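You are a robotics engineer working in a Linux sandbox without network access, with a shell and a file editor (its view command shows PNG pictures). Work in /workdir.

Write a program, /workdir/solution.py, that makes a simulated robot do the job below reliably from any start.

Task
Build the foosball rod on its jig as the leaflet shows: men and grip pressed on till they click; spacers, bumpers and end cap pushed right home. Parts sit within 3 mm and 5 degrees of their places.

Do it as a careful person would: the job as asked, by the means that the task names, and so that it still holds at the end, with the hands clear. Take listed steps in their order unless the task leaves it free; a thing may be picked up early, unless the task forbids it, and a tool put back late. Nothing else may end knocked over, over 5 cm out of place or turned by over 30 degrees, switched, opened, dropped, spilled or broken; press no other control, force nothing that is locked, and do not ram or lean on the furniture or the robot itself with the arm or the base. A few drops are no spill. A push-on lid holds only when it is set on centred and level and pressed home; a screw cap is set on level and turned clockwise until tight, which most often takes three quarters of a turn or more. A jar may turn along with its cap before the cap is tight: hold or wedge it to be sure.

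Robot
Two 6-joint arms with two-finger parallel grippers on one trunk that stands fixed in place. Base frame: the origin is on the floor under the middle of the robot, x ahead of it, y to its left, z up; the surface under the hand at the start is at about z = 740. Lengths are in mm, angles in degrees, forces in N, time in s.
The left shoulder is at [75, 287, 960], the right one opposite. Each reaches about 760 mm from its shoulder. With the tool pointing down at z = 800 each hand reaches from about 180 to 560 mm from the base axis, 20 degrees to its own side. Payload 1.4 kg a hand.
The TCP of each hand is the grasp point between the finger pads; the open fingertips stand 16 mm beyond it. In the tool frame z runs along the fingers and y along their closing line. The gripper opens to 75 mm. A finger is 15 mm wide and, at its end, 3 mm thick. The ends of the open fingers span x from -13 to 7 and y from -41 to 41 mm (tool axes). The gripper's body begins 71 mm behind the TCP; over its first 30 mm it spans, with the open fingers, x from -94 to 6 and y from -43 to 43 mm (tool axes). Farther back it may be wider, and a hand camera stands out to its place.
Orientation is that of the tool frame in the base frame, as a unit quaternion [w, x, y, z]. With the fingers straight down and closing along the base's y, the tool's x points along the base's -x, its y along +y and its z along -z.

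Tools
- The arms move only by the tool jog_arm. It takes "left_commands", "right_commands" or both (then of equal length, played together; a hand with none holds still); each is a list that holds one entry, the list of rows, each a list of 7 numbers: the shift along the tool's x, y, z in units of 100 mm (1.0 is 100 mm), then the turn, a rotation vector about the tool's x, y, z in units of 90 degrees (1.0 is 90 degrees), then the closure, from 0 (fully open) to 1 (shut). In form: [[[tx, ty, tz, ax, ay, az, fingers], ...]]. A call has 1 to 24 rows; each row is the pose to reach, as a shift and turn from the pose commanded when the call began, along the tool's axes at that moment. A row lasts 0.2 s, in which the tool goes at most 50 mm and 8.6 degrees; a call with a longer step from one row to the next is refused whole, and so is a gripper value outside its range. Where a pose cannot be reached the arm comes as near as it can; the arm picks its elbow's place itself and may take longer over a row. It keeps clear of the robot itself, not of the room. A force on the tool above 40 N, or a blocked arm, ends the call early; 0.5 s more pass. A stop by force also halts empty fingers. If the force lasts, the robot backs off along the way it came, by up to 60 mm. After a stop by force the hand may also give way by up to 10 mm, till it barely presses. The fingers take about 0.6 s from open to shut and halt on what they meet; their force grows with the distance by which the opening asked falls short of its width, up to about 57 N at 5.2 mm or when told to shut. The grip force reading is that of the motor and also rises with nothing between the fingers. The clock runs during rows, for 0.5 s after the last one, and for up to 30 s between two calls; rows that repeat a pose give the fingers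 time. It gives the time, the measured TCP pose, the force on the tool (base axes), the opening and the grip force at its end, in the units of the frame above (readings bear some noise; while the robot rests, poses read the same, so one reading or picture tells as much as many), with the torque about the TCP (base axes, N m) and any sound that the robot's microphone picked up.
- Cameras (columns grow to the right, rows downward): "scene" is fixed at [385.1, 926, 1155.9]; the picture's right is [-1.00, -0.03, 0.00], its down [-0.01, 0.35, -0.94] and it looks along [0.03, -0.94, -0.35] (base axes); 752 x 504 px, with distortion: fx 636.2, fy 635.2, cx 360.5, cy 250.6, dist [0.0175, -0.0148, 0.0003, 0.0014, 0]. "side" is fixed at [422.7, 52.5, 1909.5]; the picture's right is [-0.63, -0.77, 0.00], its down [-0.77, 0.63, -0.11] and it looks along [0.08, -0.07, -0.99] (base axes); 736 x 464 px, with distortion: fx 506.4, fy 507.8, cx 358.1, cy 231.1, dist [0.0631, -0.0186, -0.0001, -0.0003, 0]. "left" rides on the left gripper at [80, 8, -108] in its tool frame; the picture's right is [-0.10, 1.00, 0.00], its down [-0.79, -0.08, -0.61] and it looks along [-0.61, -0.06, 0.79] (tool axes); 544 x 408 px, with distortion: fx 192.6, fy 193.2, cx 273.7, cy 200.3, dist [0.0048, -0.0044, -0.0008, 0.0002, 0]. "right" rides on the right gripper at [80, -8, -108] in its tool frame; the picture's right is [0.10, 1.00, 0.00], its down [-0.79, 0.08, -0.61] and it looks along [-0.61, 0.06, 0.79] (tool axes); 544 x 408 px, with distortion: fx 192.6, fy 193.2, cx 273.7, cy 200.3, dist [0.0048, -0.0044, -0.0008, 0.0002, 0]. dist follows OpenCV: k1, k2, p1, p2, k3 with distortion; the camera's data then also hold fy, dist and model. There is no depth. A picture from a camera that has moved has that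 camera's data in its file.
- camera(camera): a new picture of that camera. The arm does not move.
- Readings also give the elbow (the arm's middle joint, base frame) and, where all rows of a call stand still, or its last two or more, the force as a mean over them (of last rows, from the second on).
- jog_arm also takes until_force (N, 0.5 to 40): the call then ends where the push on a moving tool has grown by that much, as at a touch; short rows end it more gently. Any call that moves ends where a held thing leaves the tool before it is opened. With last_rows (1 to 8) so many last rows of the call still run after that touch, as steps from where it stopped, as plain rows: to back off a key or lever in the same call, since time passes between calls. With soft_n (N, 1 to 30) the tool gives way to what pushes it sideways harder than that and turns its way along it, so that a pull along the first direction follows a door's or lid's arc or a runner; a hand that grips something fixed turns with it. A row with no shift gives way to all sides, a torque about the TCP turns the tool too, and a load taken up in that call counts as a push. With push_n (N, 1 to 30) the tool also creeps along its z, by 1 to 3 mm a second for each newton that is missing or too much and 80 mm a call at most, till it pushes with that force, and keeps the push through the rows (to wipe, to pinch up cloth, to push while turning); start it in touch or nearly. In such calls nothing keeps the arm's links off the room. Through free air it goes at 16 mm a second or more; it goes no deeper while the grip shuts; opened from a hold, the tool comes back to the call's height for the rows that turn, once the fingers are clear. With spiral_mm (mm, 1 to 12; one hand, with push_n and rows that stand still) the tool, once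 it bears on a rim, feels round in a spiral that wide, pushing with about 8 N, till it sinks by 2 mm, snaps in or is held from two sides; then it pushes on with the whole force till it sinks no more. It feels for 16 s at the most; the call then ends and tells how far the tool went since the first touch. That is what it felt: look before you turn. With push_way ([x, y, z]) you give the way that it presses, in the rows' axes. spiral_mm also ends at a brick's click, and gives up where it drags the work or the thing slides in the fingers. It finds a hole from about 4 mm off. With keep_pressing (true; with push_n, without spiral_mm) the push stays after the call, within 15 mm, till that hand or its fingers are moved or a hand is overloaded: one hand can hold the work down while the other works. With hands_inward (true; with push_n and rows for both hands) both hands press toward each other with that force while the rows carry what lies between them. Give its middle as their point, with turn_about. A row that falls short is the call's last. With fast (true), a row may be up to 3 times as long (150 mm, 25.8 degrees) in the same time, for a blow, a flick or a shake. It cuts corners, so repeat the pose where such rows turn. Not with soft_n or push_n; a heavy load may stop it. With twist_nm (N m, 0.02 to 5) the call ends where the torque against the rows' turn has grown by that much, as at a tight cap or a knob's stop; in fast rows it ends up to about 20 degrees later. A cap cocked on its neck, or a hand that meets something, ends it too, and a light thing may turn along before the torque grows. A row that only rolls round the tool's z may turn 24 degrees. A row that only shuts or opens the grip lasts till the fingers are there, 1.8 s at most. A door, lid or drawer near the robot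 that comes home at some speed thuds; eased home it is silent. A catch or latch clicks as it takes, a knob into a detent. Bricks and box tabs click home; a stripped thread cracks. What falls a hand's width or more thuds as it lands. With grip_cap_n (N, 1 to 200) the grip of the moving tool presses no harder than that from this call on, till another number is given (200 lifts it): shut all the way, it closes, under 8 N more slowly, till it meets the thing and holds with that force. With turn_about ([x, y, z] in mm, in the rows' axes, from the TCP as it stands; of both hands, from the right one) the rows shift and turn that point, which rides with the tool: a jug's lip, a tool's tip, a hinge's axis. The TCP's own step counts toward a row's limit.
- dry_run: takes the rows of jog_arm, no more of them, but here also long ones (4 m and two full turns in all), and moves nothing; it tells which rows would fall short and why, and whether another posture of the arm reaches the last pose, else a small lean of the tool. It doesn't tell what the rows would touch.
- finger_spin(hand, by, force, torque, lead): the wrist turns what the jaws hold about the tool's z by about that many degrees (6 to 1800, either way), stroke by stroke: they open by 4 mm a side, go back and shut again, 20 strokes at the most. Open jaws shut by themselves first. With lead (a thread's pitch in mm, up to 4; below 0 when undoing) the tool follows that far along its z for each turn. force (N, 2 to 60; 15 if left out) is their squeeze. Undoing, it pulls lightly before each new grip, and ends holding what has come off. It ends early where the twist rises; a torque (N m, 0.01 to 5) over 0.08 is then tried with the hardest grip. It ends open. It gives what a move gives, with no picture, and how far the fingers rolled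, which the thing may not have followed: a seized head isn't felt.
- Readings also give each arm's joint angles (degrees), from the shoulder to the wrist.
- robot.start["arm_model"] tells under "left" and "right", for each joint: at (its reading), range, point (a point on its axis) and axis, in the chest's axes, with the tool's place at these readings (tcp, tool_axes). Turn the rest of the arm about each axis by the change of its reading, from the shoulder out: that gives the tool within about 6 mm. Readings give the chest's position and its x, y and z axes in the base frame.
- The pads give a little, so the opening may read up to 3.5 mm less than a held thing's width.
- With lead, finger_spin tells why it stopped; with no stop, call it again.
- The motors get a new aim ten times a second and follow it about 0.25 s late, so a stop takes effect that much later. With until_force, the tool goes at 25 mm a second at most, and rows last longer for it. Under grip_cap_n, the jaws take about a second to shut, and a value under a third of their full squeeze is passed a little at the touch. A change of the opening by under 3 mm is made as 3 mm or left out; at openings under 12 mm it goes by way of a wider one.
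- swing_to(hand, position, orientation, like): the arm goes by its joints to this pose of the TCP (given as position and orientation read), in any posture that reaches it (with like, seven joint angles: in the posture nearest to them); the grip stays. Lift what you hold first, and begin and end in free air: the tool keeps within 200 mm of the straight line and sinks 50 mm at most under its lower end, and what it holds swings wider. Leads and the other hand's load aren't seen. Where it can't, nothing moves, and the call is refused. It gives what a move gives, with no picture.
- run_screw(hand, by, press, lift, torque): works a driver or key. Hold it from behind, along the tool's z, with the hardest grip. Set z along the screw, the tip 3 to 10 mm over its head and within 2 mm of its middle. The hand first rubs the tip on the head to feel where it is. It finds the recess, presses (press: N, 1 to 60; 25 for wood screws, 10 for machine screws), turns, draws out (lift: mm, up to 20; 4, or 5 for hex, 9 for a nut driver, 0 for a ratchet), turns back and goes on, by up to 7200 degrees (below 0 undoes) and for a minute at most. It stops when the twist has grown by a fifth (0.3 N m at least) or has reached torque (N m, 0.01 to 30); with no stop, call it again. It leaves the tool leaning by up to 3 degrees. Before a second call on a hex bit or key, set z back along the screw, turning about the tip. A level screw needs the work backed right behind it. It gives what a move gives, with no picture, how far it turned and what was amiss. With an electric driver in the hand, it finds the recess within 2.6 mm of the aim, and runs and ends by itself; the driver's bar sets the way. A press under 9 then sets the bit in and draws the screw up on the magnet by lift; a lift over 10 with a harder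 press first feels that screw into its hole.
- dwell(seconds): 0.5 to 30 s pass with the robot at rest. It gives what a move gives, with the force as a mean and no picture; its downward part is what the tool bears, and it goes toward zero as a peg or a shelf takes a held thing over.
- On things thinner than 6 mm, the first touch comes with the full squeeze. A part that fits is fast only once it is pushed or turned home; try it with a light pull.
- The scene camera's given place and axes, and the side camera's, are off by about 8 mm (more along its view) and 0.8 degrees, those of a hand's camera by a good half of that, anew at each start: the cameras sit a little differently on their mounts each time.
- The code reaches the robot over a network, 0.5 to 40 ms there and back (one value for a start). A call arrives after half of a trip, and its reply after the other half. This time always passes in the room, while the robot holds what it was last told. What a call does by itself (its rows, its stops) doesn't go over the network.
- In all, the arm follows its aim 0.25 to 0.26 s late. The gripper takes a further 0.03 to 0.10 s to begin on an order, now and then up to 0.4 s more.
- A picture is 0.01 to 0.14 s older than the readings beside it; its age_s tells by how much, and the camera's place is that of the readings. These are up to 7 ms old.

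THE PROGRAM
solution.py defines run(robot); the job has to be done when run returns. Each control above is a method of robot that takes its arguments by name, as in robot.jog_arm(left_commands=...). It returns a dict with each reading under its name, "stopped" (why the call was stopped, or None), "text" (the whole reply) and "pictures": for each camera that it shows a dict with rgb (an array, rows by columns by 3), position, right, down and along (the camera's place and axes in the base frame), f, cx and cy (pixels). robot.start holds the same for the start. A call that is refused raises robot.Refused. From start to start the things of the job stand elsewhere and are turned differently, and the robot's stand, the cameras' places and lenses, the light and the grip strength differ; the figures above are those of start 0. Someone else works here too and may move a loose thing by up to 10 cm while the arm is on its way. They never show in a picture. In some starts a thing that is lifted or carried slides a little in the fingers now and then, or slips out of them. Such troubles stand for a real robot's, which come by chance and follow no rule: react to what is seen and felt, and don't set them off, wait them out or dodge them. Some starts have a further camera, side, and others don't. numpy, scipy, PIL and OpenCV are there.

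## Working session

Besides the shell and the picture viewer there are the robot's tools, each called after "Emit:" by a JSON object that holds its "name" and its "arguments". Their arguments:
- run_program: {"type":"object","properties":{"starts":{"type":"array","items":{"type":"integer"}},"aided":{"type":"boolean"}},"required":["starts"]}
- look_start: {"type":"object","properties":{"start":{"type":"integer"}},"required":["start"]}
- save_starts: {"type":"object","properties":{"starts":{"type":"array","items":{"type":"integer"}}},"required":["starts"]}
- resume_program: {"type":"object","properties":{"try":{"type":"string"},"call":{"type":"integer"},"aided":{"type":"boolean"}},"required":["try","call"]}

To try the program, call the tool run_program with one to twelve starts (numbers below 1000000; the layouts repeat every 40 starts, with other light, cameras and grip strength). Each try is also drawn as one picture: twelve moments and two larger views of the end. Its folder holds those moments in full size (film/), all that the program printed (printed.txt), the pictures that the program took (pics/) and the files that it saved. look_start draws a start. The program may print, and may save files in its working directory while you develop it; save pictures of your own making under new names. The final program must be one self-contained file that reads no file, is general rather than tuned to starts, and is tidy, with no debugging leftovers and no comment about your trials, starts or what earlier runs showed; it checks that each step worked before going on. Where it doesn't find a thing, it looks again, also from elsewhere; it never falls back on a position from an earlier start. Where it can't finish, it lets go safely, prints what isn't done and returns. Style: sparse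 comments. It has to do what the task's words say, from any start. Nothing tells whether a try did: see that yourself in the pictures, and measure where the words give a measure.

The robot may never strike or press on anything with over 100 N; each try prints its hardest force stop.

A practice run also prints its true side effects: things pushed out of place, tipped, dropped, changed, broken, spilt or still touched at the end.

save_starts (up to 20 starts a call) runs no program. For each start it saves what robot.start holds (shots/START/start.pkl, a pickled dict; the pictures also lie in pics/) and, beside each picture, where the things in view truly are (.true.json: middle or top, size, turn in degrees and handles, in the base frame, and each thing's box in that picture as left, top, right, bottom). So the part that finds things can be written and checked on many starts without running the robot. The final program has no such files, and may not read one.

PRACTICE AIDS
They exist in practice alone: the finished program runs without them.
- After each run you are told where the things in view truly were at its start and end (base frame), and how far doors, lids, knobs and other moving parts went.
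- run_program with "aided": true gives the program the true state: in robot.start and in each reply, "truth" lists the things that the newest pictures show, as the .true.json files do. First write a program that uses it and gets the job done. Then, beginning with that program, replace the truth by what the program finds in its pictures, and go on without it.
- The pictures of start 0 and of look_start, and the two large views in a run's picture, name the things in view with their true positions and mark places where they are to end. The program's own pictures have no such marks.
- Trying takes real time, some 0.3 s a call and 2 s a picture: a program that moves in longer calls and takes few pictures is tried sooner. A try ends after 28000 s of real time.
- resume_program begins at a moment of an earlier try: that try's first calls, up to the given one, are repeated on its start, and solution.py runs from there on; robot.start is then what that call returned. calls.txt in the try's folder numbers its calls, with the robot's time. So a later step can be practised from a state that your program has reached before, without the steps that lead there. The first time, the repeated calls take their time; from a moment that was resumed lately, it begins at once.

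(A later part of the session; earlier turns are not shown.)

```bash
cd /workdir; grep -h "rod left" runs/023_start*/log.txt | sed 's/\[pic [0-9]*\]//'; f=runs/023_start1/log.txt; dev/pr.sh 023_start1/../023_start1 "in hand\|over\|tube\|  end\|checkpoint\|gripped\|refind" 2>/dev/null | head -0; cat > dev/pr.sh <<'E'
#!/bin/bash
# usage: pr.sh run [extra filter]
sed -e 's/\[pic \([0-9]*\)\] */@\1 /g' -e 's/array(//g' -e 's/  */ /g' runs/$1/log.txt | grep -v "look \|travel\|settle\|survey\|^ shell\|^ *$\|^ end \[" | grep -v "${2:-XXXX}" | cut -c1-170
E
dev/pr.sh 023_start1 "in hand\|over\|tube\|gripped\|refind" | sed -n '/rod grasp/,/a spacer wasn/p'
```

```text
    rod left 0.37 913 at [0.9 1.7 4.6 0.  3.5 0. ]
    rod left 0.45 832 at [ 0.2  1.1  1.8 -0.1  1.4 -0. ]
    rod left 0.35 792 at [ 0.3  1.  -1.2 -0.1 -5.3 -0. ]
    rod left 0.49 915 at [  0.2  -2.8   4.7  -0.2 -10.9  -0. ]
    rod left 0.50 891 at [ 0.9  0.9  1.2 -0.1 -1.7 -0. ]
    rod left 0.41 915 at [ 1.  -0.3  4.9 -0.3 -0.   0.1]
    rod left 0.46 809 at [ 0.9 -0.4  0.7  0.1 -9.6  0.1]
    rod left 0.46 810 at [ 0.7 -0.6  0.8  0.  -1.7  0. ]
    rod left 0.43 804 at [-0.2  0.1 -0.2  0.  -1.2 -0. ]
    rod left 0.39 795 at [-0.3  0.2 -0.7  0.  -2.5 -0. ]
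    rod left 0.32 798 at [-0.3  1.  -0.6  0.  -2.3 -0. ]
    rod left 0.37 797 at [-0.2  0.5 -0.3 -0.  -2.   0. ]
    rod left 0.26 822 at [-0.2  0.  -1.3 -0.1 -3.2  0.1]
    rod left 0.37 792 at [-0.1  1.1 -0.4 -0.1 -2.2  0. ]
    rod left 0.31 791 at [-0.  -0.9 -0.4  0.  -1.1  0. ]
    rod left 0.36 796 at [-0.3 -0.4 -0.1 -0.1  1.8  0. ]
rod grasp left [np.float64(180.0), np.float64(20.0), np.float64(0.0), np.float64(1.0), np.float64(1.116971145309911)]
rod grasp right [np.float64(430.0), np.float64(30.0), np.float64(0.0), np.float64(1.0), np.float64(1.357311535681262)]
 rod 0.47 395 [ 1.1 1.1 -0. -0. 0. -0.2] at [ 85.1 1.1 -17.4 -0. 0. -0.2]
 rod 0.31 381 [-0.6 0. -0.5 0. -0. 0.1] at [ 84.6 1.1 -17.9 -0. -0. -0.1]
 rod 0.35 349 [ 2.2 0.9 -2. -0.3 -0.1 -0.1] at [ 2.5 0.5 29.7 -0.9 -0.1 0.5]
 rod 0.33 349 [ 0. 1.2 -0.2 -0.1 -0.1 -0. ] at [-0.7 2.5 8.7 -0.1 -0.1 -0.1]
 rod 0.33 346 [-0. 0.8 -0.2 -0.1 -0.1 -0. ] at [-0.6 1.8 8.9 -0.2 -0.1 -0.1]
 rod 0.33 345 [ 0. 0.4 -0.2 -0.1 -0.1 -0. ] at [ 0.8 0.7 10.9 -0.1 -0.4 -0.1]
 rod 0.32 343 [ 0. 0.8 -0.2 -0.1 -0.1 -0. ] at [-0.4 1. 9.3 -0.2 -0.5 -0.1]
 rod 0.34 339 [ 0.2 -0.2 -0.5 -0.1 -0.1 -0.1] at [ 1.2 -0.5 1.4 -0.6 -1. 0.2]
 rod 0.35 348 [ 0.2 0.6 -0.6 -0.1 -0.1 -0. ] at [-1. 1.1 9.5 -0.3 -1.3 -0.2]
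 rod 0.34 350 [-0.1 1.1 -0.1 -0.1 -0.1 -0.1] at [-0.6 1.1 9.2 -0.3 -1.7 -0.1]
 rod 0.35 352 [ 0.1 0.7 -0.2 -0.1 -0.2 -0.1] at [ 0.2 0.8 10.7 -0.1 -1.9 -0.2]
 rod 0.36 356 [ 0. 0.9 -0.2 -0.1 0. -0.1] at [ 0.2 0.8 9.8 -0.1 -2.1 -0.2]
 rod 0.34 338 [-0.1 0.4 0. -0.1 -0.1 -0.1] at [ 1.4 -0.3 1.1 -0.7 -2.9 0.5]
 rod 0.33 344 [-0.2 1.3 0. -0. -0. -0. ] at [-1.6 0.9 9.2 -0. -1.4 -0.1]
 rod 0.35 346 [-0.2 1.1 0.2 -0.1 -0. -0.1] at [-0.3 1.5 11.3 -0. -1.6 -0.1]
 rod 0.36 348 [ 0. 1. -0.1 -0. -0.1 -0. ] at [ 0.7 1.8 11.5 0. -2. -0.4]
 rod 0.35 341 [-0.2 1. 0.2 -0. -0.1 -0.1] at [-0.3 0.5 9.6 -0.2 -2.2 -0.3]
 rod 0.35 317 [-0.1 0.7 0.2 -0.1 -0.2 -0.1] at [ 1.5 -0.2 1. -0.8 -3.3 0.5]
 rod left 0.37 913 at [0.9 1.7 4.6 0. 3.5 0. ]
Trouble with the rod: the rod's pins aren't in their holes.
== checkpoint 337 t=458.8 cpu=54
missing []
rod grasp left [np.float64(180.0), np.float64(15.0), np.float64(0.0), np.float64(1.0), np.float64(0.778069625012545)]
rod grasp right [np.float64(410.0), np.float64(15.0), np.float64(0.0), np.float64(1.0), np.float64(1.1569131344327195)]
 rod 0.55 410 [ 1.9 -0.1 -0.6 -0.2 -0.1 -0.1] at [ 2.8 1.6 4.1 -0.2 3.4 -0.1]
 rod 0.45 399 [-0. -0.1 -0.2 -0. 0. -0. ] at [ 2.8 1.6 3.8 -0.2 3.4 -0.1]
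 rod 0.42 359 [ 1.7 -0.2 -1.1 -0.1 0.5 -0.1] at [-0.4 0.4 32. -0.5 0.3 0.2]
 rod 0.42 358 [ 0.2 0.1 -0.4 -0. 0.1 0. ] at [-1.2 -0.3 8.6 -0.2 -0.1 0.1]
 rod 0.42 358 [ 0.2 0.4 -0.5 0. 0.1 0. ] at [-0.2 -0. 8.5 0.1 -0.2 -0. ]
 rod 0.38 328 [ 0.3 0.1 -0.3 0. 0.1 -0. ] at [ 1.8 -1. -2.3 -0.1 0.1 -0.1]
 rod left 0.45 832 at [ 0.2 1.1 1.8 -0.1 1.4 -0. ]
== checkpoint 391 t=530.5 cpu=59
striped at [-149. 3.] -75 left grasp 3 -> 4
 down [ 0.7 0.4 1.6 -0.6 -0.3 0. ] [-0.7 -0.6 2.9]
 HEARD 408 heard: snap
 press 19 [-1. -0.7 3.9]
== checkpoint 412 t=566.3 cpu=61
striped at [-161. -68.] 3 left grasp 4 -> 3
 down [ 1.4 0. 0.4 -0.1 0.9 -0.4] [-2.7 -0.4 2.7]
 HEARD 430 heard: snap
 press 19 [-2.8 0.5 1.5]
== checkpoint 434 t=597.1 cpu=64
striped at [-145. -286.] 6 right grasp 4 -> 0
 down [ 1.6 0. 0.7 -0.4 0. -0.1] [-0.6 -0.8 1.7]
 HEARD 451 heard: snap
 press 19 [-0.6 -0.1 3.4]
== checkpoint 455 t=627.5 cpu=67
striped at [-152. -142.] 3 left grasp 5 -> 2
 down [0.2 0.2 1.3 0.4 0.3 0.1] [0.1 0.8 1.2]
 HEARD 477 heard: snap
 press 19 [-0.7 -0.1 3.8]
== checkpoint 481 t=663.7 cpu=69
striped at [-147. -208.] 11 right grasp 6 -> 1
 down [ 0.2 0.6 1.2 -0.7 0.3 -0.3] [ 0.1 -0.4 0.6]
 HEARD 507 heard: snap
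 press 19 [-0.9 -0.9 2.1]
== checkpoint 511 t=703.7 cpu=73
spacer at [-185. 365. 29.] [ 0.01 1. -0. ] left grasp 155 cost 1.4
 STOP stopped in row 4 (left hand): the held thing left the tool; the commanded pose is now the measured one
 @520 Trouble with the left spacer: the spacer slipped out of the hand.
== checkpoint 520 t=716.0 cpu=73
 threaded spacer 1 252.0 -0.54 fit 0.11 3.8
 threaded spacer -1 252.0 -0.56 fit 0.11 -2.6
missing []
spacer at [-185. 365. 29.] [-0. -1. 0.] left grasp 109 cost 1.4
 before [ 0.2 -0.4 -0.1] [ 0. -1. -0.]
 TRUE [ 0.16 474.63 47.28] 
 enter 0 9.9 [-0.6 -0. 0.11] 25.8 
 drive 0.0 12 188.8 [-0.7 -0.5 0.2 0.4 -0.1] [ 0.71 1.2 -0.33] 25.6 
 drive 0.2 24 162.5 [ 0.1 -0.5 0.1 0.3 -0.2] [ 0.98 1.11 -0.71] 25.6 
 drive 0.1 45 116.9 [ 0.5 -1.2 -0.2 0.3 -0.2] [ 0.34 0.78 -0.67] 25.6 
 drive 0 45 71.9 [-0.2 -0.8 0.1 0.4 0.2] [ 0.73 0.74 -0.91] 25.6 
 drive 0 45 27.8 [ 0.1 -1.6 -0.2 0.5 0.4] [0.06 0.49 0.28] 25.6 
 drive 0 28 1.2 [-0.2 -1.2 -0.3 0.3 0.3] [ 0.45 0.67 -0.67] 25.6 
 drive 0 5 0.9 [-0.6 -0.7 0.6 -0.1 0.8] [ 0.6 1.21 -0.5 ] 25.6 
 drive 3 5 0.7 [-0.2 -0.9 0.3 0. 0.8] [ 0.17 4.05 -0.4 ] 25.6 
 drive 6 5 0.3 [-0. -0.3 0.2 0.1 0.4] [-0.59 7.06 -0.79] 25.6 
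 left at [ -0.1 259.2 47.3] True
== checkpoint 583 t=812.4 cpu=79
spacer at [-185. -365. 29.] [ 0. 1. -0.] right grasp 59 cost 1.0
 SLID 0.48 105 [ -2.5 -0. -2.6 0.1 -16.6 -0.2]
 before [ 1.1 -6. -4.1] [ 0.01 1. -0.02]
 before [ 1.1 -5.8 -4.8] [ 0.01 1. -0.02]
 before [ 0.3 -5.5 -3.1] [-0.01 1. -0.03]
 TRUE [ 0.32 -480.54 44.47] 
 enter 0 -13.4 [-0.26 -8.42 -0.97] 25.2 
 enter 2 -12.5 [-0.66 -8.71 -0.67] 25.2 
 enter 4 -12.2 [ -1.05 -10.43 -1.24] 25.2 
 SLID 0.54 103 [-0.3 -0. 1.8 -0.5 0.3 0.8]
 before [ 0.7 -1.8 -3.9] [-0.03 1. -0.04]
 before [ 4.3 -0.9 1.6] [-0.04 1. -0.07]
 before [-0.4 -1. -2.3] [-0.05 1. -0.05]
 TRUE [ -0.89 -475.96 47.37] 
 enter 0 -1.7 [-0.98 -7.14 -2.29] 25.2 
 enter 2 -0.6 [ 0.23 -8.02 -1.69] 25.2 
 enter 4 5.8 [ 0.32 -7.23 -2.4 ] 25.2 
 before [-1.9 14.2 1.3] [-0.06 1. -0.01]
 before [-1.6 14. 0.1] [-0.06 1. -0.01]
 before [-1.5 12.1 -0.2] [-0.06 1. -0. ]
 TRUE [ -0.48 -462.9 45.12] 
 enter 0 9.6 [-0.61 -0.83 -1.78] 25.2 
 drive 0.0 12 29.9 [ 0.7 -0.3 -1. -0.2 -0.6] [ 1.41 -2.18 -0.25] 25.2 
 drive 3.0 8 21.7 [-0.1 -0.1 -0.6 -0.1 -0.3] [ 0.6 -1.71 -1.18] 25.2 
 drive 0.7 16 11.7 [ 0.1 -0.5 -1.2 -0.4 -0.5] [ 1.53 -2.99 -0.28] 25.2 
 drive 2.0 12 1.7 [ 0.2 -0.3 -0.8 -0.2 -0.5] [ 1.08 -2.55 -0.25] 25.2 
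 left at [ -0.6 -428.1 47.1] False
== checkpoint 656 t=898.5 cpu=83
Trouble with the right spacer: the spacer isn't where it was expected.
== checkpoint 660 t=902.5 cpu=84
 threaded spacer -1 429.0 -0.25 fit 0.46 1.1
missing ['spacer']
 threaded spacer -1 428.0 -0.24 fit 0.40 0.1
missing ['spacer']
 threaded spacer -1 429.0 0.02 fit 0.46 1.1
missing ['spacer']
Trouble with the right spacer: a spacer wasn't found.
```

```bash
cd /workdir; cat dev/pic.py; grep -o "\[pic [0-9]*\] *look [a-z]*\|rod left.*\|  rod 0.*" runs/023_start1/log.txt | tr '\n' ' ' | sed 's/ \+/ /g' | grep -o "\[pic 2[5-9][0-9]\] look [a-z]*\|\[pic 3[0-9][0-9]\] look [a-z]*" | tr -d '[]' | sed 's/pic //; s/ look /:/' | tr '\n' ' '
```

```text
# usage: pic.py scale x0,y0,x1,y1 run:pic[,pic..] ...
exec(open('/workdir/dev/env2.py').read())
s=float(sys.argv[1]); x0,y0,x1,y1=map(int,sys.argv[2].split(',')); ims=[]
for a in sys.argv[3:]:
    name,ks=a.split(':'); log=load_run(name)
    first=open(f'/workdir/runs/{name}/log.txt').readline()
    off=int(first.split()[2]) if first.startswith('== checkpoint') else 0
    for k in map(int,ks.split(',')):
        while log[k-off][0]!='camera': k+=1
        _,kw,r=log[k-off]; im=r['pictures'][kw['camera']]['rgb'][y0:y1,x0:x1,::-1].astype(float)
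        im=cv2.resize((255*(im/255)**0.7).astype(np.uint8),None,fx=s,fy=s,interpolation=cv2.INTER_CUBIC)
        cv2.putText(im,f'{name[9:]}:{k}',(3,14),0,0.5,(0,255,255),1); ims.append(im)
mont(ims,max(1,min(len(ims),int(1620//ims[0].shape[1]))),'/workdir/v/a.png')
255:left 256:right 261:left 262:right 266:left 267:right 271:left 272:right 274:left 275:right 278:left 279:right 284:left 285:right 289:left 290:right 294:left 295:right 299:left 300:right 303:left 304:right 309:left 310:right 314:left 315:right 319:left 320:right 324:left 325:right 328:left 329:right 334:left 337:right 344:left 346:left 348:left 350:right 352:right 354:right 357:left 358:right 360:left 361:right 367:left 368:right 373:left 374:right 378:left 379:right 382:left 383:right 388:left 391:right 394:left 396:left 
```

```bash
cd /workdir; python3 dev/pic.py 1 0,0,544,408 023_start1:255,256,271,272,278,279,334,337,660
```

```text
(no output)
```

View /workdir/v/a.png

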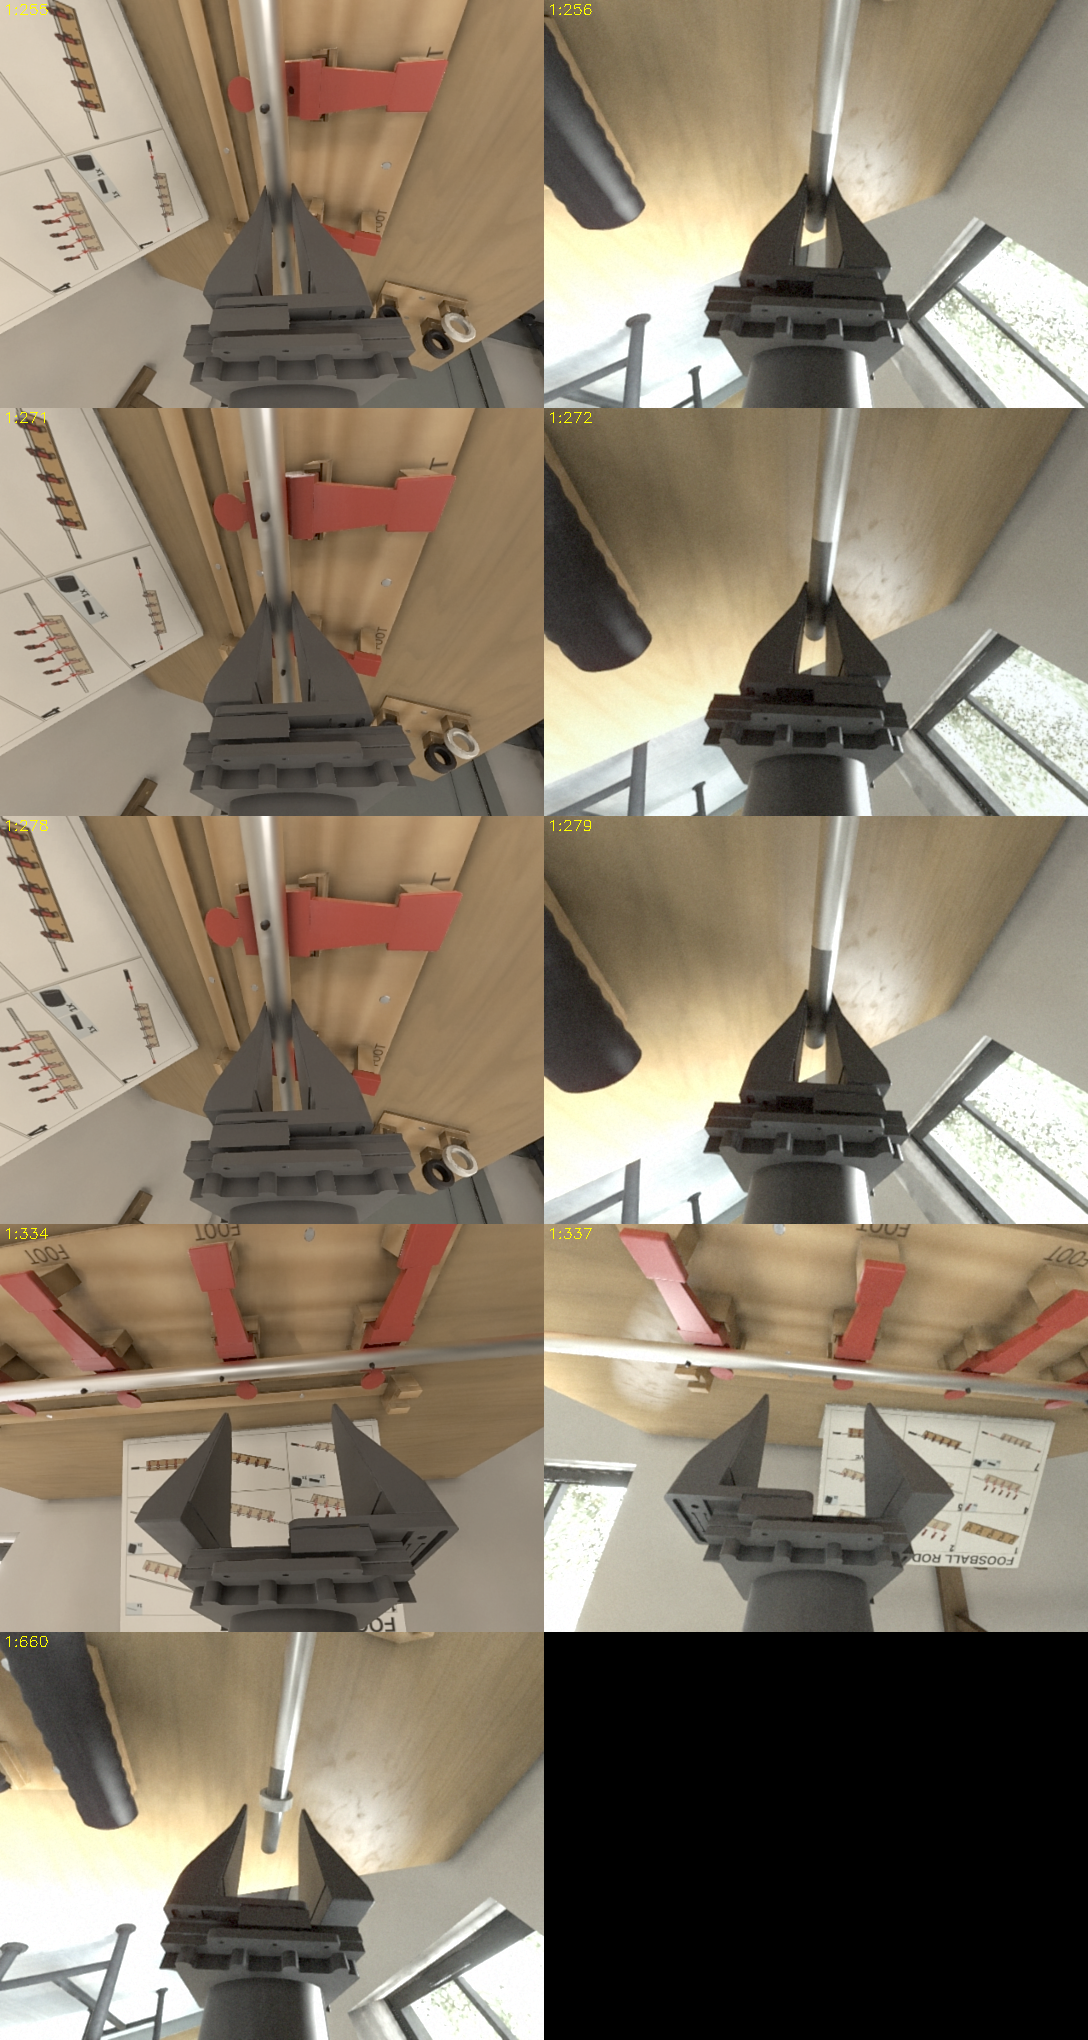

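```bash
cd /workdir; for s in 2 4 6 10 11 14 16; do echo "--- $s"; dev/pr.sh 023_start$s "in hand\|over\|tube\|checkpoint\|TRUE\|^ *enter\|missing" | grep -B3 -A1 "isn't where" | grep -v "^--" | cut -c1-130; done
```

```text
--- 2
restage plain at [-193. 172. 14.] left grasp 31 cost 1.2
 refind 0.72 164 [-0.2 0.7 -0. -0. -0. 0.4]
 refind 0.04 213 [ 1.1 -0.2 0. 0. 0.1 -0.4]
Trouble with the plain shells: the plain shell isn't where it was expected.
restage plain at [-172. 121. 14.] left grasp 31 cost 1.3
 left at [ 0.5 0.2 -0.2 -0.1 -0.2 -0.4]
restage striped at [ -0. -439. -1.] right grasp 37 cost 1.9
 refind 0.38 204 [ 5.4 -1.3 -0.9 -0.6 -0. -0. ]
Trouble with the rod: the striped shell isn't where it was expected.
restage striped at [ 1. -439. -2.] right grasp 37 cost 2.0
restage bumper at [-157. -397. 17.] right grasp 1305 cost 3.2
 refind 0.52 76 [-5.2 -0.3 -1. -0.8 -2.1 -0.5]
 refind 0.38 28 [-2. -0.1 -0.6 1.5 -0.1 -0.4]
Trouble with the right bumper: the bumper isn't where it was expected.
 threaded bumper -1 262.0 -0.53 fit 0.09 -0.1
--- 4
Trouble with the plain shells: the hand was stopped on its way.
plain at [ 6. 378.] -64 left grasp 6 -> 3
 refind 0.05 268 [-0.1 -3.4 0.3 -0. 0. -0.3]
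Trouble with the plain shells: the plain shell isn't where it was expected.
plain at [-57. 372.] -54 left grasp 4 -> 3
spacer at [-185. -366. 33.] [ 0.03 -1. 0. ] right grasp 157 cost 1.0
 refind 0.42 92 [-1.7 2.1 -0.2 -3.2 2.4 1.5]
 refind 0.33 110 [-0.3 -0.4 -0. -1.3 -0.4 -0.3]
Trouble with the right spacer: the spacer isn't where it was expected.
 threaded spacer -1 252.0 -0.54 fit 0.10 -3.7
--- 6
 STOP stopped in row 3 (left hand): the arm was blocked; the commanded pose is now the measured one
 drive 14 5 9.2 [-8.1 2.9 1.5 0.4 2.7] [ 3.46 14.76 -2.56] 26.4 
 refind 0.37 77 [-0.7 4.4 -0.6 -0.2 -0. 0. ]
Trouble with the left bumper: the bumper isn't where it was expected.
 threaded bumper 1 271.0 0.13 fit 0.42 4.7
bumper at [-176. -454. 10.] [-0. -0. 1.] right grasp 89 cost 3.2
 refind 0.83 111 [ 3.2 4.7 1.7 -0.4 -1.1 1.1]
 refind 0.00 70 [-0. -0. 0. 0. 0. 0.]
Trouble with the right bumper: the bumper isn't where it was expected.
 threaded bumper -1 262.0 -0.54 fit 0.10 -3.6
bumper at [-176. -454. 10.] [-0. -0. 1.] right grasp 90 cost 3.3
 refind 0.79 89 [ 2.5 4.6 1.2 0.7 -0.2 4. ]
 refind 0.00 57 [-0. 0.1 -0. 0. 0. 0. ]
Trouble with the right bumper: the bumper isn't where it was expected.
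 threaded bumper -1 262.0 -0.53 fit 0.06 -0.5
bumper at [-176. -454. 10.] [-0. -0. 1.] right grasp 89 cost 3.4
 refind 0.82 111 [-0.2 2.5 1.5 -0.6 -1.2 0.2]
 refind 0.00 72 [0. 0. 0. 0. 0. 0.]
Trouble with the right bumper: the bumper isn't where it was expected.
 threaded bumper -1 262.0 -0.54 fit 0.11 -2.8
bumper at [-176. -454. 10.] [-0. -0. 1.] right grasp 90 cost 3.3
 refind 0.73 103 [-0.7 0.2 1.5 0.4 -0.5 -0.2]
 refind 0.00 63 [ 0.2 -0.2 -0. -0. -0. 0. ]
Trouble with the right bumper: the bumper isn't where it was expected.
 threaded bumper -1 262.0 -0.54 fit 0.07 -1.0
 drive 12.0 8 188.1 [ 0.1 1.1 -0.1 -0.7 -1.3] [ 2.55 -13.99 -0.14] 27.1 
 drive 14 8 187.2 [ 0.3 0.6 0.1 -0.3 -1.2] [ 0.75 -15.4 0.65] 27.1 
 refind 0.35 75 [-1.5 -1.9 -1.4 0.1 -0.2 0.1]
Trouble with the right bumper: the bumper isn't where it was expected.
 threaded bumper -1 466.0 0.18 fit 0.28 1.5
--- 10
 left at [ 0.2 -0.2 -0.3 -0.3 0.1 -0.6]
restage striped at [ -26. -389. -1.] right grasp 33 cost 2.4
 refind 0.30 192 [ 0.3 0.2 -0.2 -0.1 -0. -0.4]
Trouble with the rod: the striped shell isn't where it was expected.
restage striped at [ -26. -389. -1.] right grasp 33 cost 2.5
 press 19 [-1.2 -0.1 2. ]
striped at [-172. -138.] -53 left grasp 7 -> 4
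 refind 0.34 245 [-0.7 -0.4 -0.8 0.1 0.7 -0.5]
Trouble with the striped shells: the striped shell isn't where it was expected.
striped at [-173. -138.] -53 left grasp 6 -> 4
 press 19 [-1.9 -0.3 2.1]
striped at [-122. -139.] -75 left grasp 7 -> 3
 refind 0.40 248 [-0. 0.2 -0.3 0.3 0.3 -0.1]
Trouble with the striped shells: the striped shell isn't where it was expected.
striped at [-121. -139.] -76 left grasp 8 -> 3
spacer at [-185. -366. 29.] [ 0.03 1. -0. ] right grasp 11 cost 1.3
 refind 0.52 88 [-0.2 -0.1 0.1 -1.6 0.6 3.6]
 refind 0.31 98 [-0.2 0. 0. -0.5 0.5 0.8]
Trouble with the right spacer: the spacer isn't where it was expected.
 threaded spacer -1 252.0 -0.56 fit 0.13 -3.1
bumper at [-156. 437. 13.] [-0. -0. -1.] left grasp 6 cost 3.0
 refind 0.79 61 [ -0.2 -0.6 -0.7 0.6 -3.8 -12.5]
 refind 0.00 59 [0. 0. 0. 0. 0. 0.]
Trouble with the left bumper: the bumper isn't where it was expected.
 threaded bumper 1 262.0 -0.52 fit 0.18 -2.5
--- 11
 refind 0.69 172 [ 0.4 0.2 0. 0.2 -0.1 -0.1]
plain at [-149. 60.] 45 right grasp 7 -> 2
 refind 0.13 316 [-0.6 2.5 0.3 0.5 -0.4 -3.2]
Trouble with the plain shells: the plain shell isn't where it was expected.
plain at [-163. 134.] 36 left grasp 6 -> 2
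--- 14
 drive 12.0 8 186.2 [ 1.4 -0.7 0.9 -0.2 0.8] [-0.01 11.3 -1.43] 15.4 
 drive 14 8 187.2 [ 1.7 -0.5 1. -0.5 0.8] [ 1.09 15.5 -1.54] 15.4 
 refind 0.20 84 [-0.6 -1.4 -0.5 -0.4 -0. 0.3]
Trouble with the left bumper: the bumper isn't where it was expected.
 threaded bumper 1 484.0 -0.33 fit 0.01 1.0
 threaded bumper -1 262.0 -0.53 fit 0.10 2.5
bumper at [-74. 585. 55.] [ 1. 0.04 -0. ] left grasp 160 cost 1.7
 refind 0.02 76 [-0.1 0.8 0.1 -0.2 0.5 0.3]
Trouble with the left bumper: the bumper isn't where it was expected.
 threaded bumper 1 484.0 -0.33 fit 0.01 0.1
--- 16
 drive 28.5 5 -818.1 [-182.9 91.7 19.4 -7.6 31.2] [ 0.14 0.81 -0.91] 26.5 
 drive 30 5 -846.1 [-229.7 114.4 21.5 -10.5 32.4] [ 0.23 0.21 -0.85] 26.5 
 refind 0.00 0 [0. 0. 0. 0. 0. 0.]
Trouble with the right grip: the grip isn't where it was expected.
 threaded grip -1 578.5 -0.31 fit 0.01 0.0
```

```bash
cd /workdir; dev/pr.sh 023_start16 "tube\|checkpoint\|missing\|threaded" | sed -n '/^grip at/,/isn.t where/p' | head -48 | cut -c1-150; echo; dev/pr.sh 023_start14 "tube\|checkpoint\|missing\|threaded" | sed -n '/^bumper at/,/isn.t where/p' | head -70 | cut -c1-150
```

```text
grip at [-121. -395. 31.] [ 0. 1. -0.] right grasp 202 cost 2.6
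 refind 0.70 111 [ 0.3 -0.3 0.1 -1.3 0.2 -0.3]
 refind 0.65 132 [ 0.1 0.6 0. -1.7 0. -0.2]
 gripped 32.2 23.2 [-2.1 0.1 -1.5 0.2 0.9 0.5]
 @744 in hand 0.71 106 [ 0.3 0.1 0.6 0.1 -0.9 -0.3]
 @746 in hand 0.55 93 [ 0.4 0.1 0.7 0.1 2.2 -0.3]
 @748 in hand 0.53 91 [ 0.2 -0.1 1.4 0.1 2.2 -0.2]
 SLID 0.65 102 [-6.8 -2. 19.9 -0.3 0.9 -0.3]
 @753 in hand 0.64 98 [ 0.9 -0.1 2.4 -0.1 -4.9 0.3]
 before [ 2. -1.5 -0.9] [ 0.06 1. -0.06]
 @756 in hand 0.63 114 [ 0.9 -0.2 2.1 -0. -3.7 0.4]
 before [-1.3 2.3 0.5] [-0.01 1. 0.02]
 @759 in hand 0.65 98 [ 1. -0.2 2.4 -0.1 -5. 0.5]
 before [-0.6 -0.9 -0.2] [0.01 1. 0. ]
 TRUE [ -1.12 -527.89 47.17] 
 enter 0 6.2 [ 1.9 -1.5 -1.1] 29.0 
 enter 3 26.5 [-1. -0.1 0.41] 29.0 
 drive 0.0 12 47.3 [ 0.3 0. -0.1 0.1 -0.6] [ 0.35 -2.27 -0.34] 29.0 
 drive 1.3 24 25.9 [-1.4 4.2 0.4 0. -0.1] [-0.37 -2.71 0.3 ] 29.0 
 drive 1.7 26 10.1 [-1.8 6.2 0.1 -0.2 -1.1] [-3.73 -3.4 2.36] 29.0 
 drive 2.4 10 8.7 [-2.1 6.3 0.2 -0.2 -1. ] [-3.74 -3.69 2.43] 29.0 
 drive 5.4 8 -14.1 [-4.3 9.9 2.8 0.4 1.7] [-2.69 -2.49 1.97] 28.8 
 drive 1.5 5 -15.2 [-0.9 6.8 0.9 -0.2 -0.4] [-3.11 -2.76 2.31] 28.8 
 drive 4.5 5 -32.4 [-2.2 7.9 2.2 0.1 1.4] [-1.71 -2.67 1.98] 28.8 
 drive 7.5 5 -82.8 [-12.9 5.7 6. 1.7 5.2] [ 0.52 -0.48 -0.74] 29.0 
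 drive 10.5 5 -148.7 [-22. 7.6 8.6 2.5 8.6] [ 0.11 -0.53 -1.24] 28.8 
 drive 13.5 5 -226.8 [-29.6 17.3 9.5 1.1 12.1] [ 0. -1.39 0.08] 28.5 
 drive 16.5 5 -320.3 [-40.4 28.7 9.4 -0.6 16.1] [-1.65 -3.32 1.88] 27.6 
 drive 19.5 5 -431.7 [-57.1 40.2 11.2 -1.5 20.5] [-1.5 -0.28 -0.14] 27.6 
 drive 22.5 5 -564.2 [-80.3 65.1 14.7 -4.2 24.4] [-1.23 -0.76 0. ] 27.1 
 drive 25.5 5 -714.6 [-116. 96.6 19.2 -5.5 26.9] [-1.59 -2.24 -0.23] 26.5 
 drive 28.5 5 -818.1 [-182.9 91.7 19.4 -7.6 31.2] [ 0.14 0.81 -0.91] 26.5 
 drive 30 5 -846.1 [-229.7 114.4 21.5 -10.5 32.4] [ 0.23 0.21 -0.85] 26.5 
 refind 0.00 0 [0. 0. 0. 0. 0. 0.]
Trouble with the right grip: the grip isn't where it was expected.

bumper at [-185. 429. 29.] [ 0. -1. 0.] left grasp 110 cost 1.4
 refind 0.73 75 [-0.1 0.4 0. -0.5 0.2 0.7]
 refind 0.71 93 [-0. -0.1 0. 0.3 0.4 -0.5]
 gripped 26.6 7.7 [-1.8 -0.4 -1.5 0.3 0.4 0.4]
 @616 in hand 0.74 52 [ 0.5 -0. 1.4 -0. -2. 0. ]
 STOP stopped in row 11 (left hand): the held thing left the tool; the commanded pose is now the measured one
Trouble with the left bumper: the hand was stopped on its way.
 stage at [-185. 365. 28.6] [ 70. -70. 69.] 0.15791119315385982
 @619 Trouble with the left bumper: the bumper slipped out of the hand.
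restage bumper at [ 36. 329. 16.] left grasp 394 cost 2.0
 refind 0.47 52 [ 2.6 0.9 0.3 -1.4 2.1 2.8]
 refind 0.48 29 [ 0. -0.8 -0. -1.2 0.3 1.6]
 gripped 17.4 10.7 [-0.2 0. -1.4 0. 0.2 -0. ]
 @658 in hand 0.33 33 [ 0.1 0.1 0.3 0. -0.2 0. ]
 stage at [-185. 365. 28.6] [-68. -68. -70.] 0.19755981507562312
 @661 in hand 0.36 33 [ 0.1 0.1 0.3 0. -0.4 -0. ]
 SLID 0.66 69 [ 6.8 0.2 -10. 0. -7.6 -0.1]
 refind 0.53 110 [ 4.2 -1.8 0.1 1.2 -0.3 -0.7]
bumper at [-181. 363. 41.] [0.02 0.99 0.11] left grasp 145 cost 1.6
 refind 0.42 78 [ 3.2 -5.5 -0.7 -6.2 -0.2 3.2]
 refind 0.41 108 [ 1.4 -1.6 -0.4 -3.4 1.5 -6.5]
 gripped 17.9 10.8 [-2.7 -1.3 -0.2 -0.5 0.7 0. ]
 @679 in hand 0.42 41 [-0. 0.1 -0.3 0. 0.1 -0. ]
 @681 in hand 0.36 41 [-0.1 0.1 -0.2 0. 0.1 -0. ]
 @683 in hand 0.36 41 [-0.1 0.1 -0.2 0. 0.1 -0. ]
 @685 in hand 0.39 40 [-0. 0.1 -0.1 0. 0.3 -0. ]
 before [-1.9 0. -1.4] [-0.01 -1. 0. ]
 @687 in hand 0.38 41 [-0.1 0.1 -0.2 0. -0.4 -0. ]
 before [-0.9 0.9 0.3] [ 0. -1. -0.]
 @689 in hand 0.39 40 [-0.3 0.1 -0.6 0. -0.6 -0. ]
 before [-0.5 0.1 0.5] [ 0.01 -1. -0.01]
 TRUE [ -0.54 480.07 47.95] 
 enter 0 8.9 [1. 1.5 0.7] 17.6 
 drive 0.0 12 189.2 [ 0.4 0. 1.1 -0.4 0.9] [ 1.29 2.56 -1.04] 15.4 
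 drive 3.0 8 187.2 [ 1.1 -0.7 0.9 -0.3 0.7] [-0.5 3.2 0.29] 15.4 
 drive 6.0 8 187.9 [ 1.1 0.2 1.1 -0.3 0.9] [ 0.69 7.5 -1.52] 15.4 
 drive 9.0 8 187.7 [ 1.5 -0.1 1. -0.1 0.8] [ 1.39 10.3 -1.22] 15.4 
 drive 12.0 8 186.2 [ 1.4 -0.7 0.9 -0.2 0.8] [-0.01 11.3 -1.43] 15.4 
 drive 14 8 187.2 [ 1.7 -0.5 1. -0.5 0.8] [ 1.09 15.5 -1.54] 15.4 
 refind 0.20 84 [-0.6 -1.4 -0.5 -0.4 -0. 0.3]
Trouble with the left bumper: the bumper isn't where it was expected.
bumper at [-74. 585. 55.] [ 1. 0.04 -0. ] left grasp 160 cost 1.7
 refind 0.02 76 [-0.1 0.8 0.1 -0.2 0.5 0.3]
Trouble with the left bumper: the bumper isn't where it was expected.
bumper at [-185. 365. 29.] [-0.02 1. 0. ] left grasp 144 cost 1.7
 refind 0.72 79 [-0.1 -0.6 -0.1 -0.7 -4.8 -0.5]
 refind 0.70 95 [ 0.1 0.3 0.1 -0.4 -2.2 0.2]
 gripped 23.5 12.5 [-0.5 0. -0.8 -0.2 -0.3 0.1]
 @804 in hand 0.79 45 [ 0.1 -0. -0.1 -0. -0.1 0. ]
 @806 in hand 0.78 45 [ 0. -0. -0.1 -0. -0.3 0. ]
 @808 in hand 0.79 45 [ 0. -0. -0.1 -0. -0.2 0. ]
 @810 in hand 0.73 48 [-0. -0. -0.2 0. -0.8 -0. ]
 before [-0.2 0.5 0.6] [ 0. -1. -0.01]
 TRUE [ -0.27 480.5 48.13] 
 enter 0 4.0 [-2.1 -0.5 0.5] 23.5 
 enter 3 4.7 [-0.4 1.8 0.3] 23.5 
 enter 5 15.4 [ 1.3 4.4 -0.21] 27.2 
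 drive 0.0 12 181.0 [ 0.3 0.3 1.6 -0.3 1.2] [ 0.1 1.87 -0.48] 26.6 
 drive 3.0 8 179.9 [ 0.2 0.4 1.3 -0.1 0.8] [-0. 3. -1.21] 26.6 
 drive 6.0 8 178.6 [0.5 0.5 1.1 0. 1. ] [-0.01 5.7 0.59] 26.6 
 drive 9.0 8 176.7 [0.5 0.4 1.1 0.3 0.9] [ 0.99 8.2 -1.02] 26.6 
 drive 12.0 8 176.1 [ 0.7 -0.3 0.7 0. 0.7] [ 0.79 12.1 0.87] 26.6 
 drive 14 8 172.6 [0. 0.2 0.9 0.1 0.6] [ 0.99 12.9 -1.23] 26.6 
 refind 0.69 79 [-1.1 0.9 -1.2 0. -0. -0.1]
 left at [ -1.1 448.8 46.2] True
 refind 0.67 82 [-1.3 -0.9 -0.4 0.3 -1.6 -0.2]
 refind 0.67 89 [ 0.1 -0.3 -0.1 0.8 -1.6 1. ]
 gripped 26.6 16.1 [ 1.5 0.8 -0.5 -0. -0.1 0.3]
 drive 0.0 12 164.4 [ 0.3 0.4 0.1 -0. 0.2] [ 0.18 1.14 -0.07] 26.3 
 drive 0.1 24 143.8 [ 0.1 0.4 0.3 -0.1 0.2] [ 0.05 1.53 -0.25] 26.3 
```

```bash
cd /workdir; grep -n -B4 "refind 0.00" runs/023_start6/log.txt | grep -o "pic [0-9]*" | head -3; grep -n -B4 "refind 0.00" runs/023_start10/log.txt | grep -o "pic [0-9]*" | head -3; grep -h "refind" runs/023_start*/log.txt | awk '{print $2}' | sort -n | head -60 | tr '\n' ' '
```

```text
pic 891
pic 893
pic 922
pic 720
pic 722
0.00 0.00 0.00 0.00 0.00 0.00 0.00 0.02 0.04 0.05 0.06 0.13 0.20 0.30 0.30 0.30 0.31 0.33 0.34 0.35 0.35 0.36 0.36 0.36 0.36 0.37 0.38 0.38 0.40 0.40 0.40 0.40 0.40 0.41 0.41 0.42 0.42 0.43 0.43 0.43 0.43 0.44 0.44 0.44 0.44 0.45 0.45 0.45 0.46 0.46 0.46 0.46 0.46 0.46 0.47 0.47 0.47 0.48 0.48 0.48 
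```

```bash
cd /workdir; ls; wc -l src/*.py; cat build.py
```

```text
build.py
crop.py
dev
mont.py
pics
runs
shots
solution.py
src
src_bak_023
src_old1
start0
v
   154 src/a_base.py
   297 src/b_vision.py
    95 src/c_shapes.py
   216 src/d_arm.py
   174 src/e_plan.py
   326 src/f_find.py
   249 src/g_job.py
   480 src/h_steps.py
  1991 total
import sys,glob,re
src=''.join(open(f).read() for f in sorted(glob.glob('/workdir/src/[a-y]_*.py')))
if sys.argv[1:]==['final']:
    src=''.join(l for l in src.splitlines(True) if not l.rstrip().endswith('#D'))
else:
    src+=open('/workdir/dev/z_dev.py').read()
    for f in sys.argv[1:]: src+='\n'+open(f).read()
compile(src,'solution.py','exec')
open('/workdir/solution.py','w').write(src); print(len(src.splitlines()),'lines')
```

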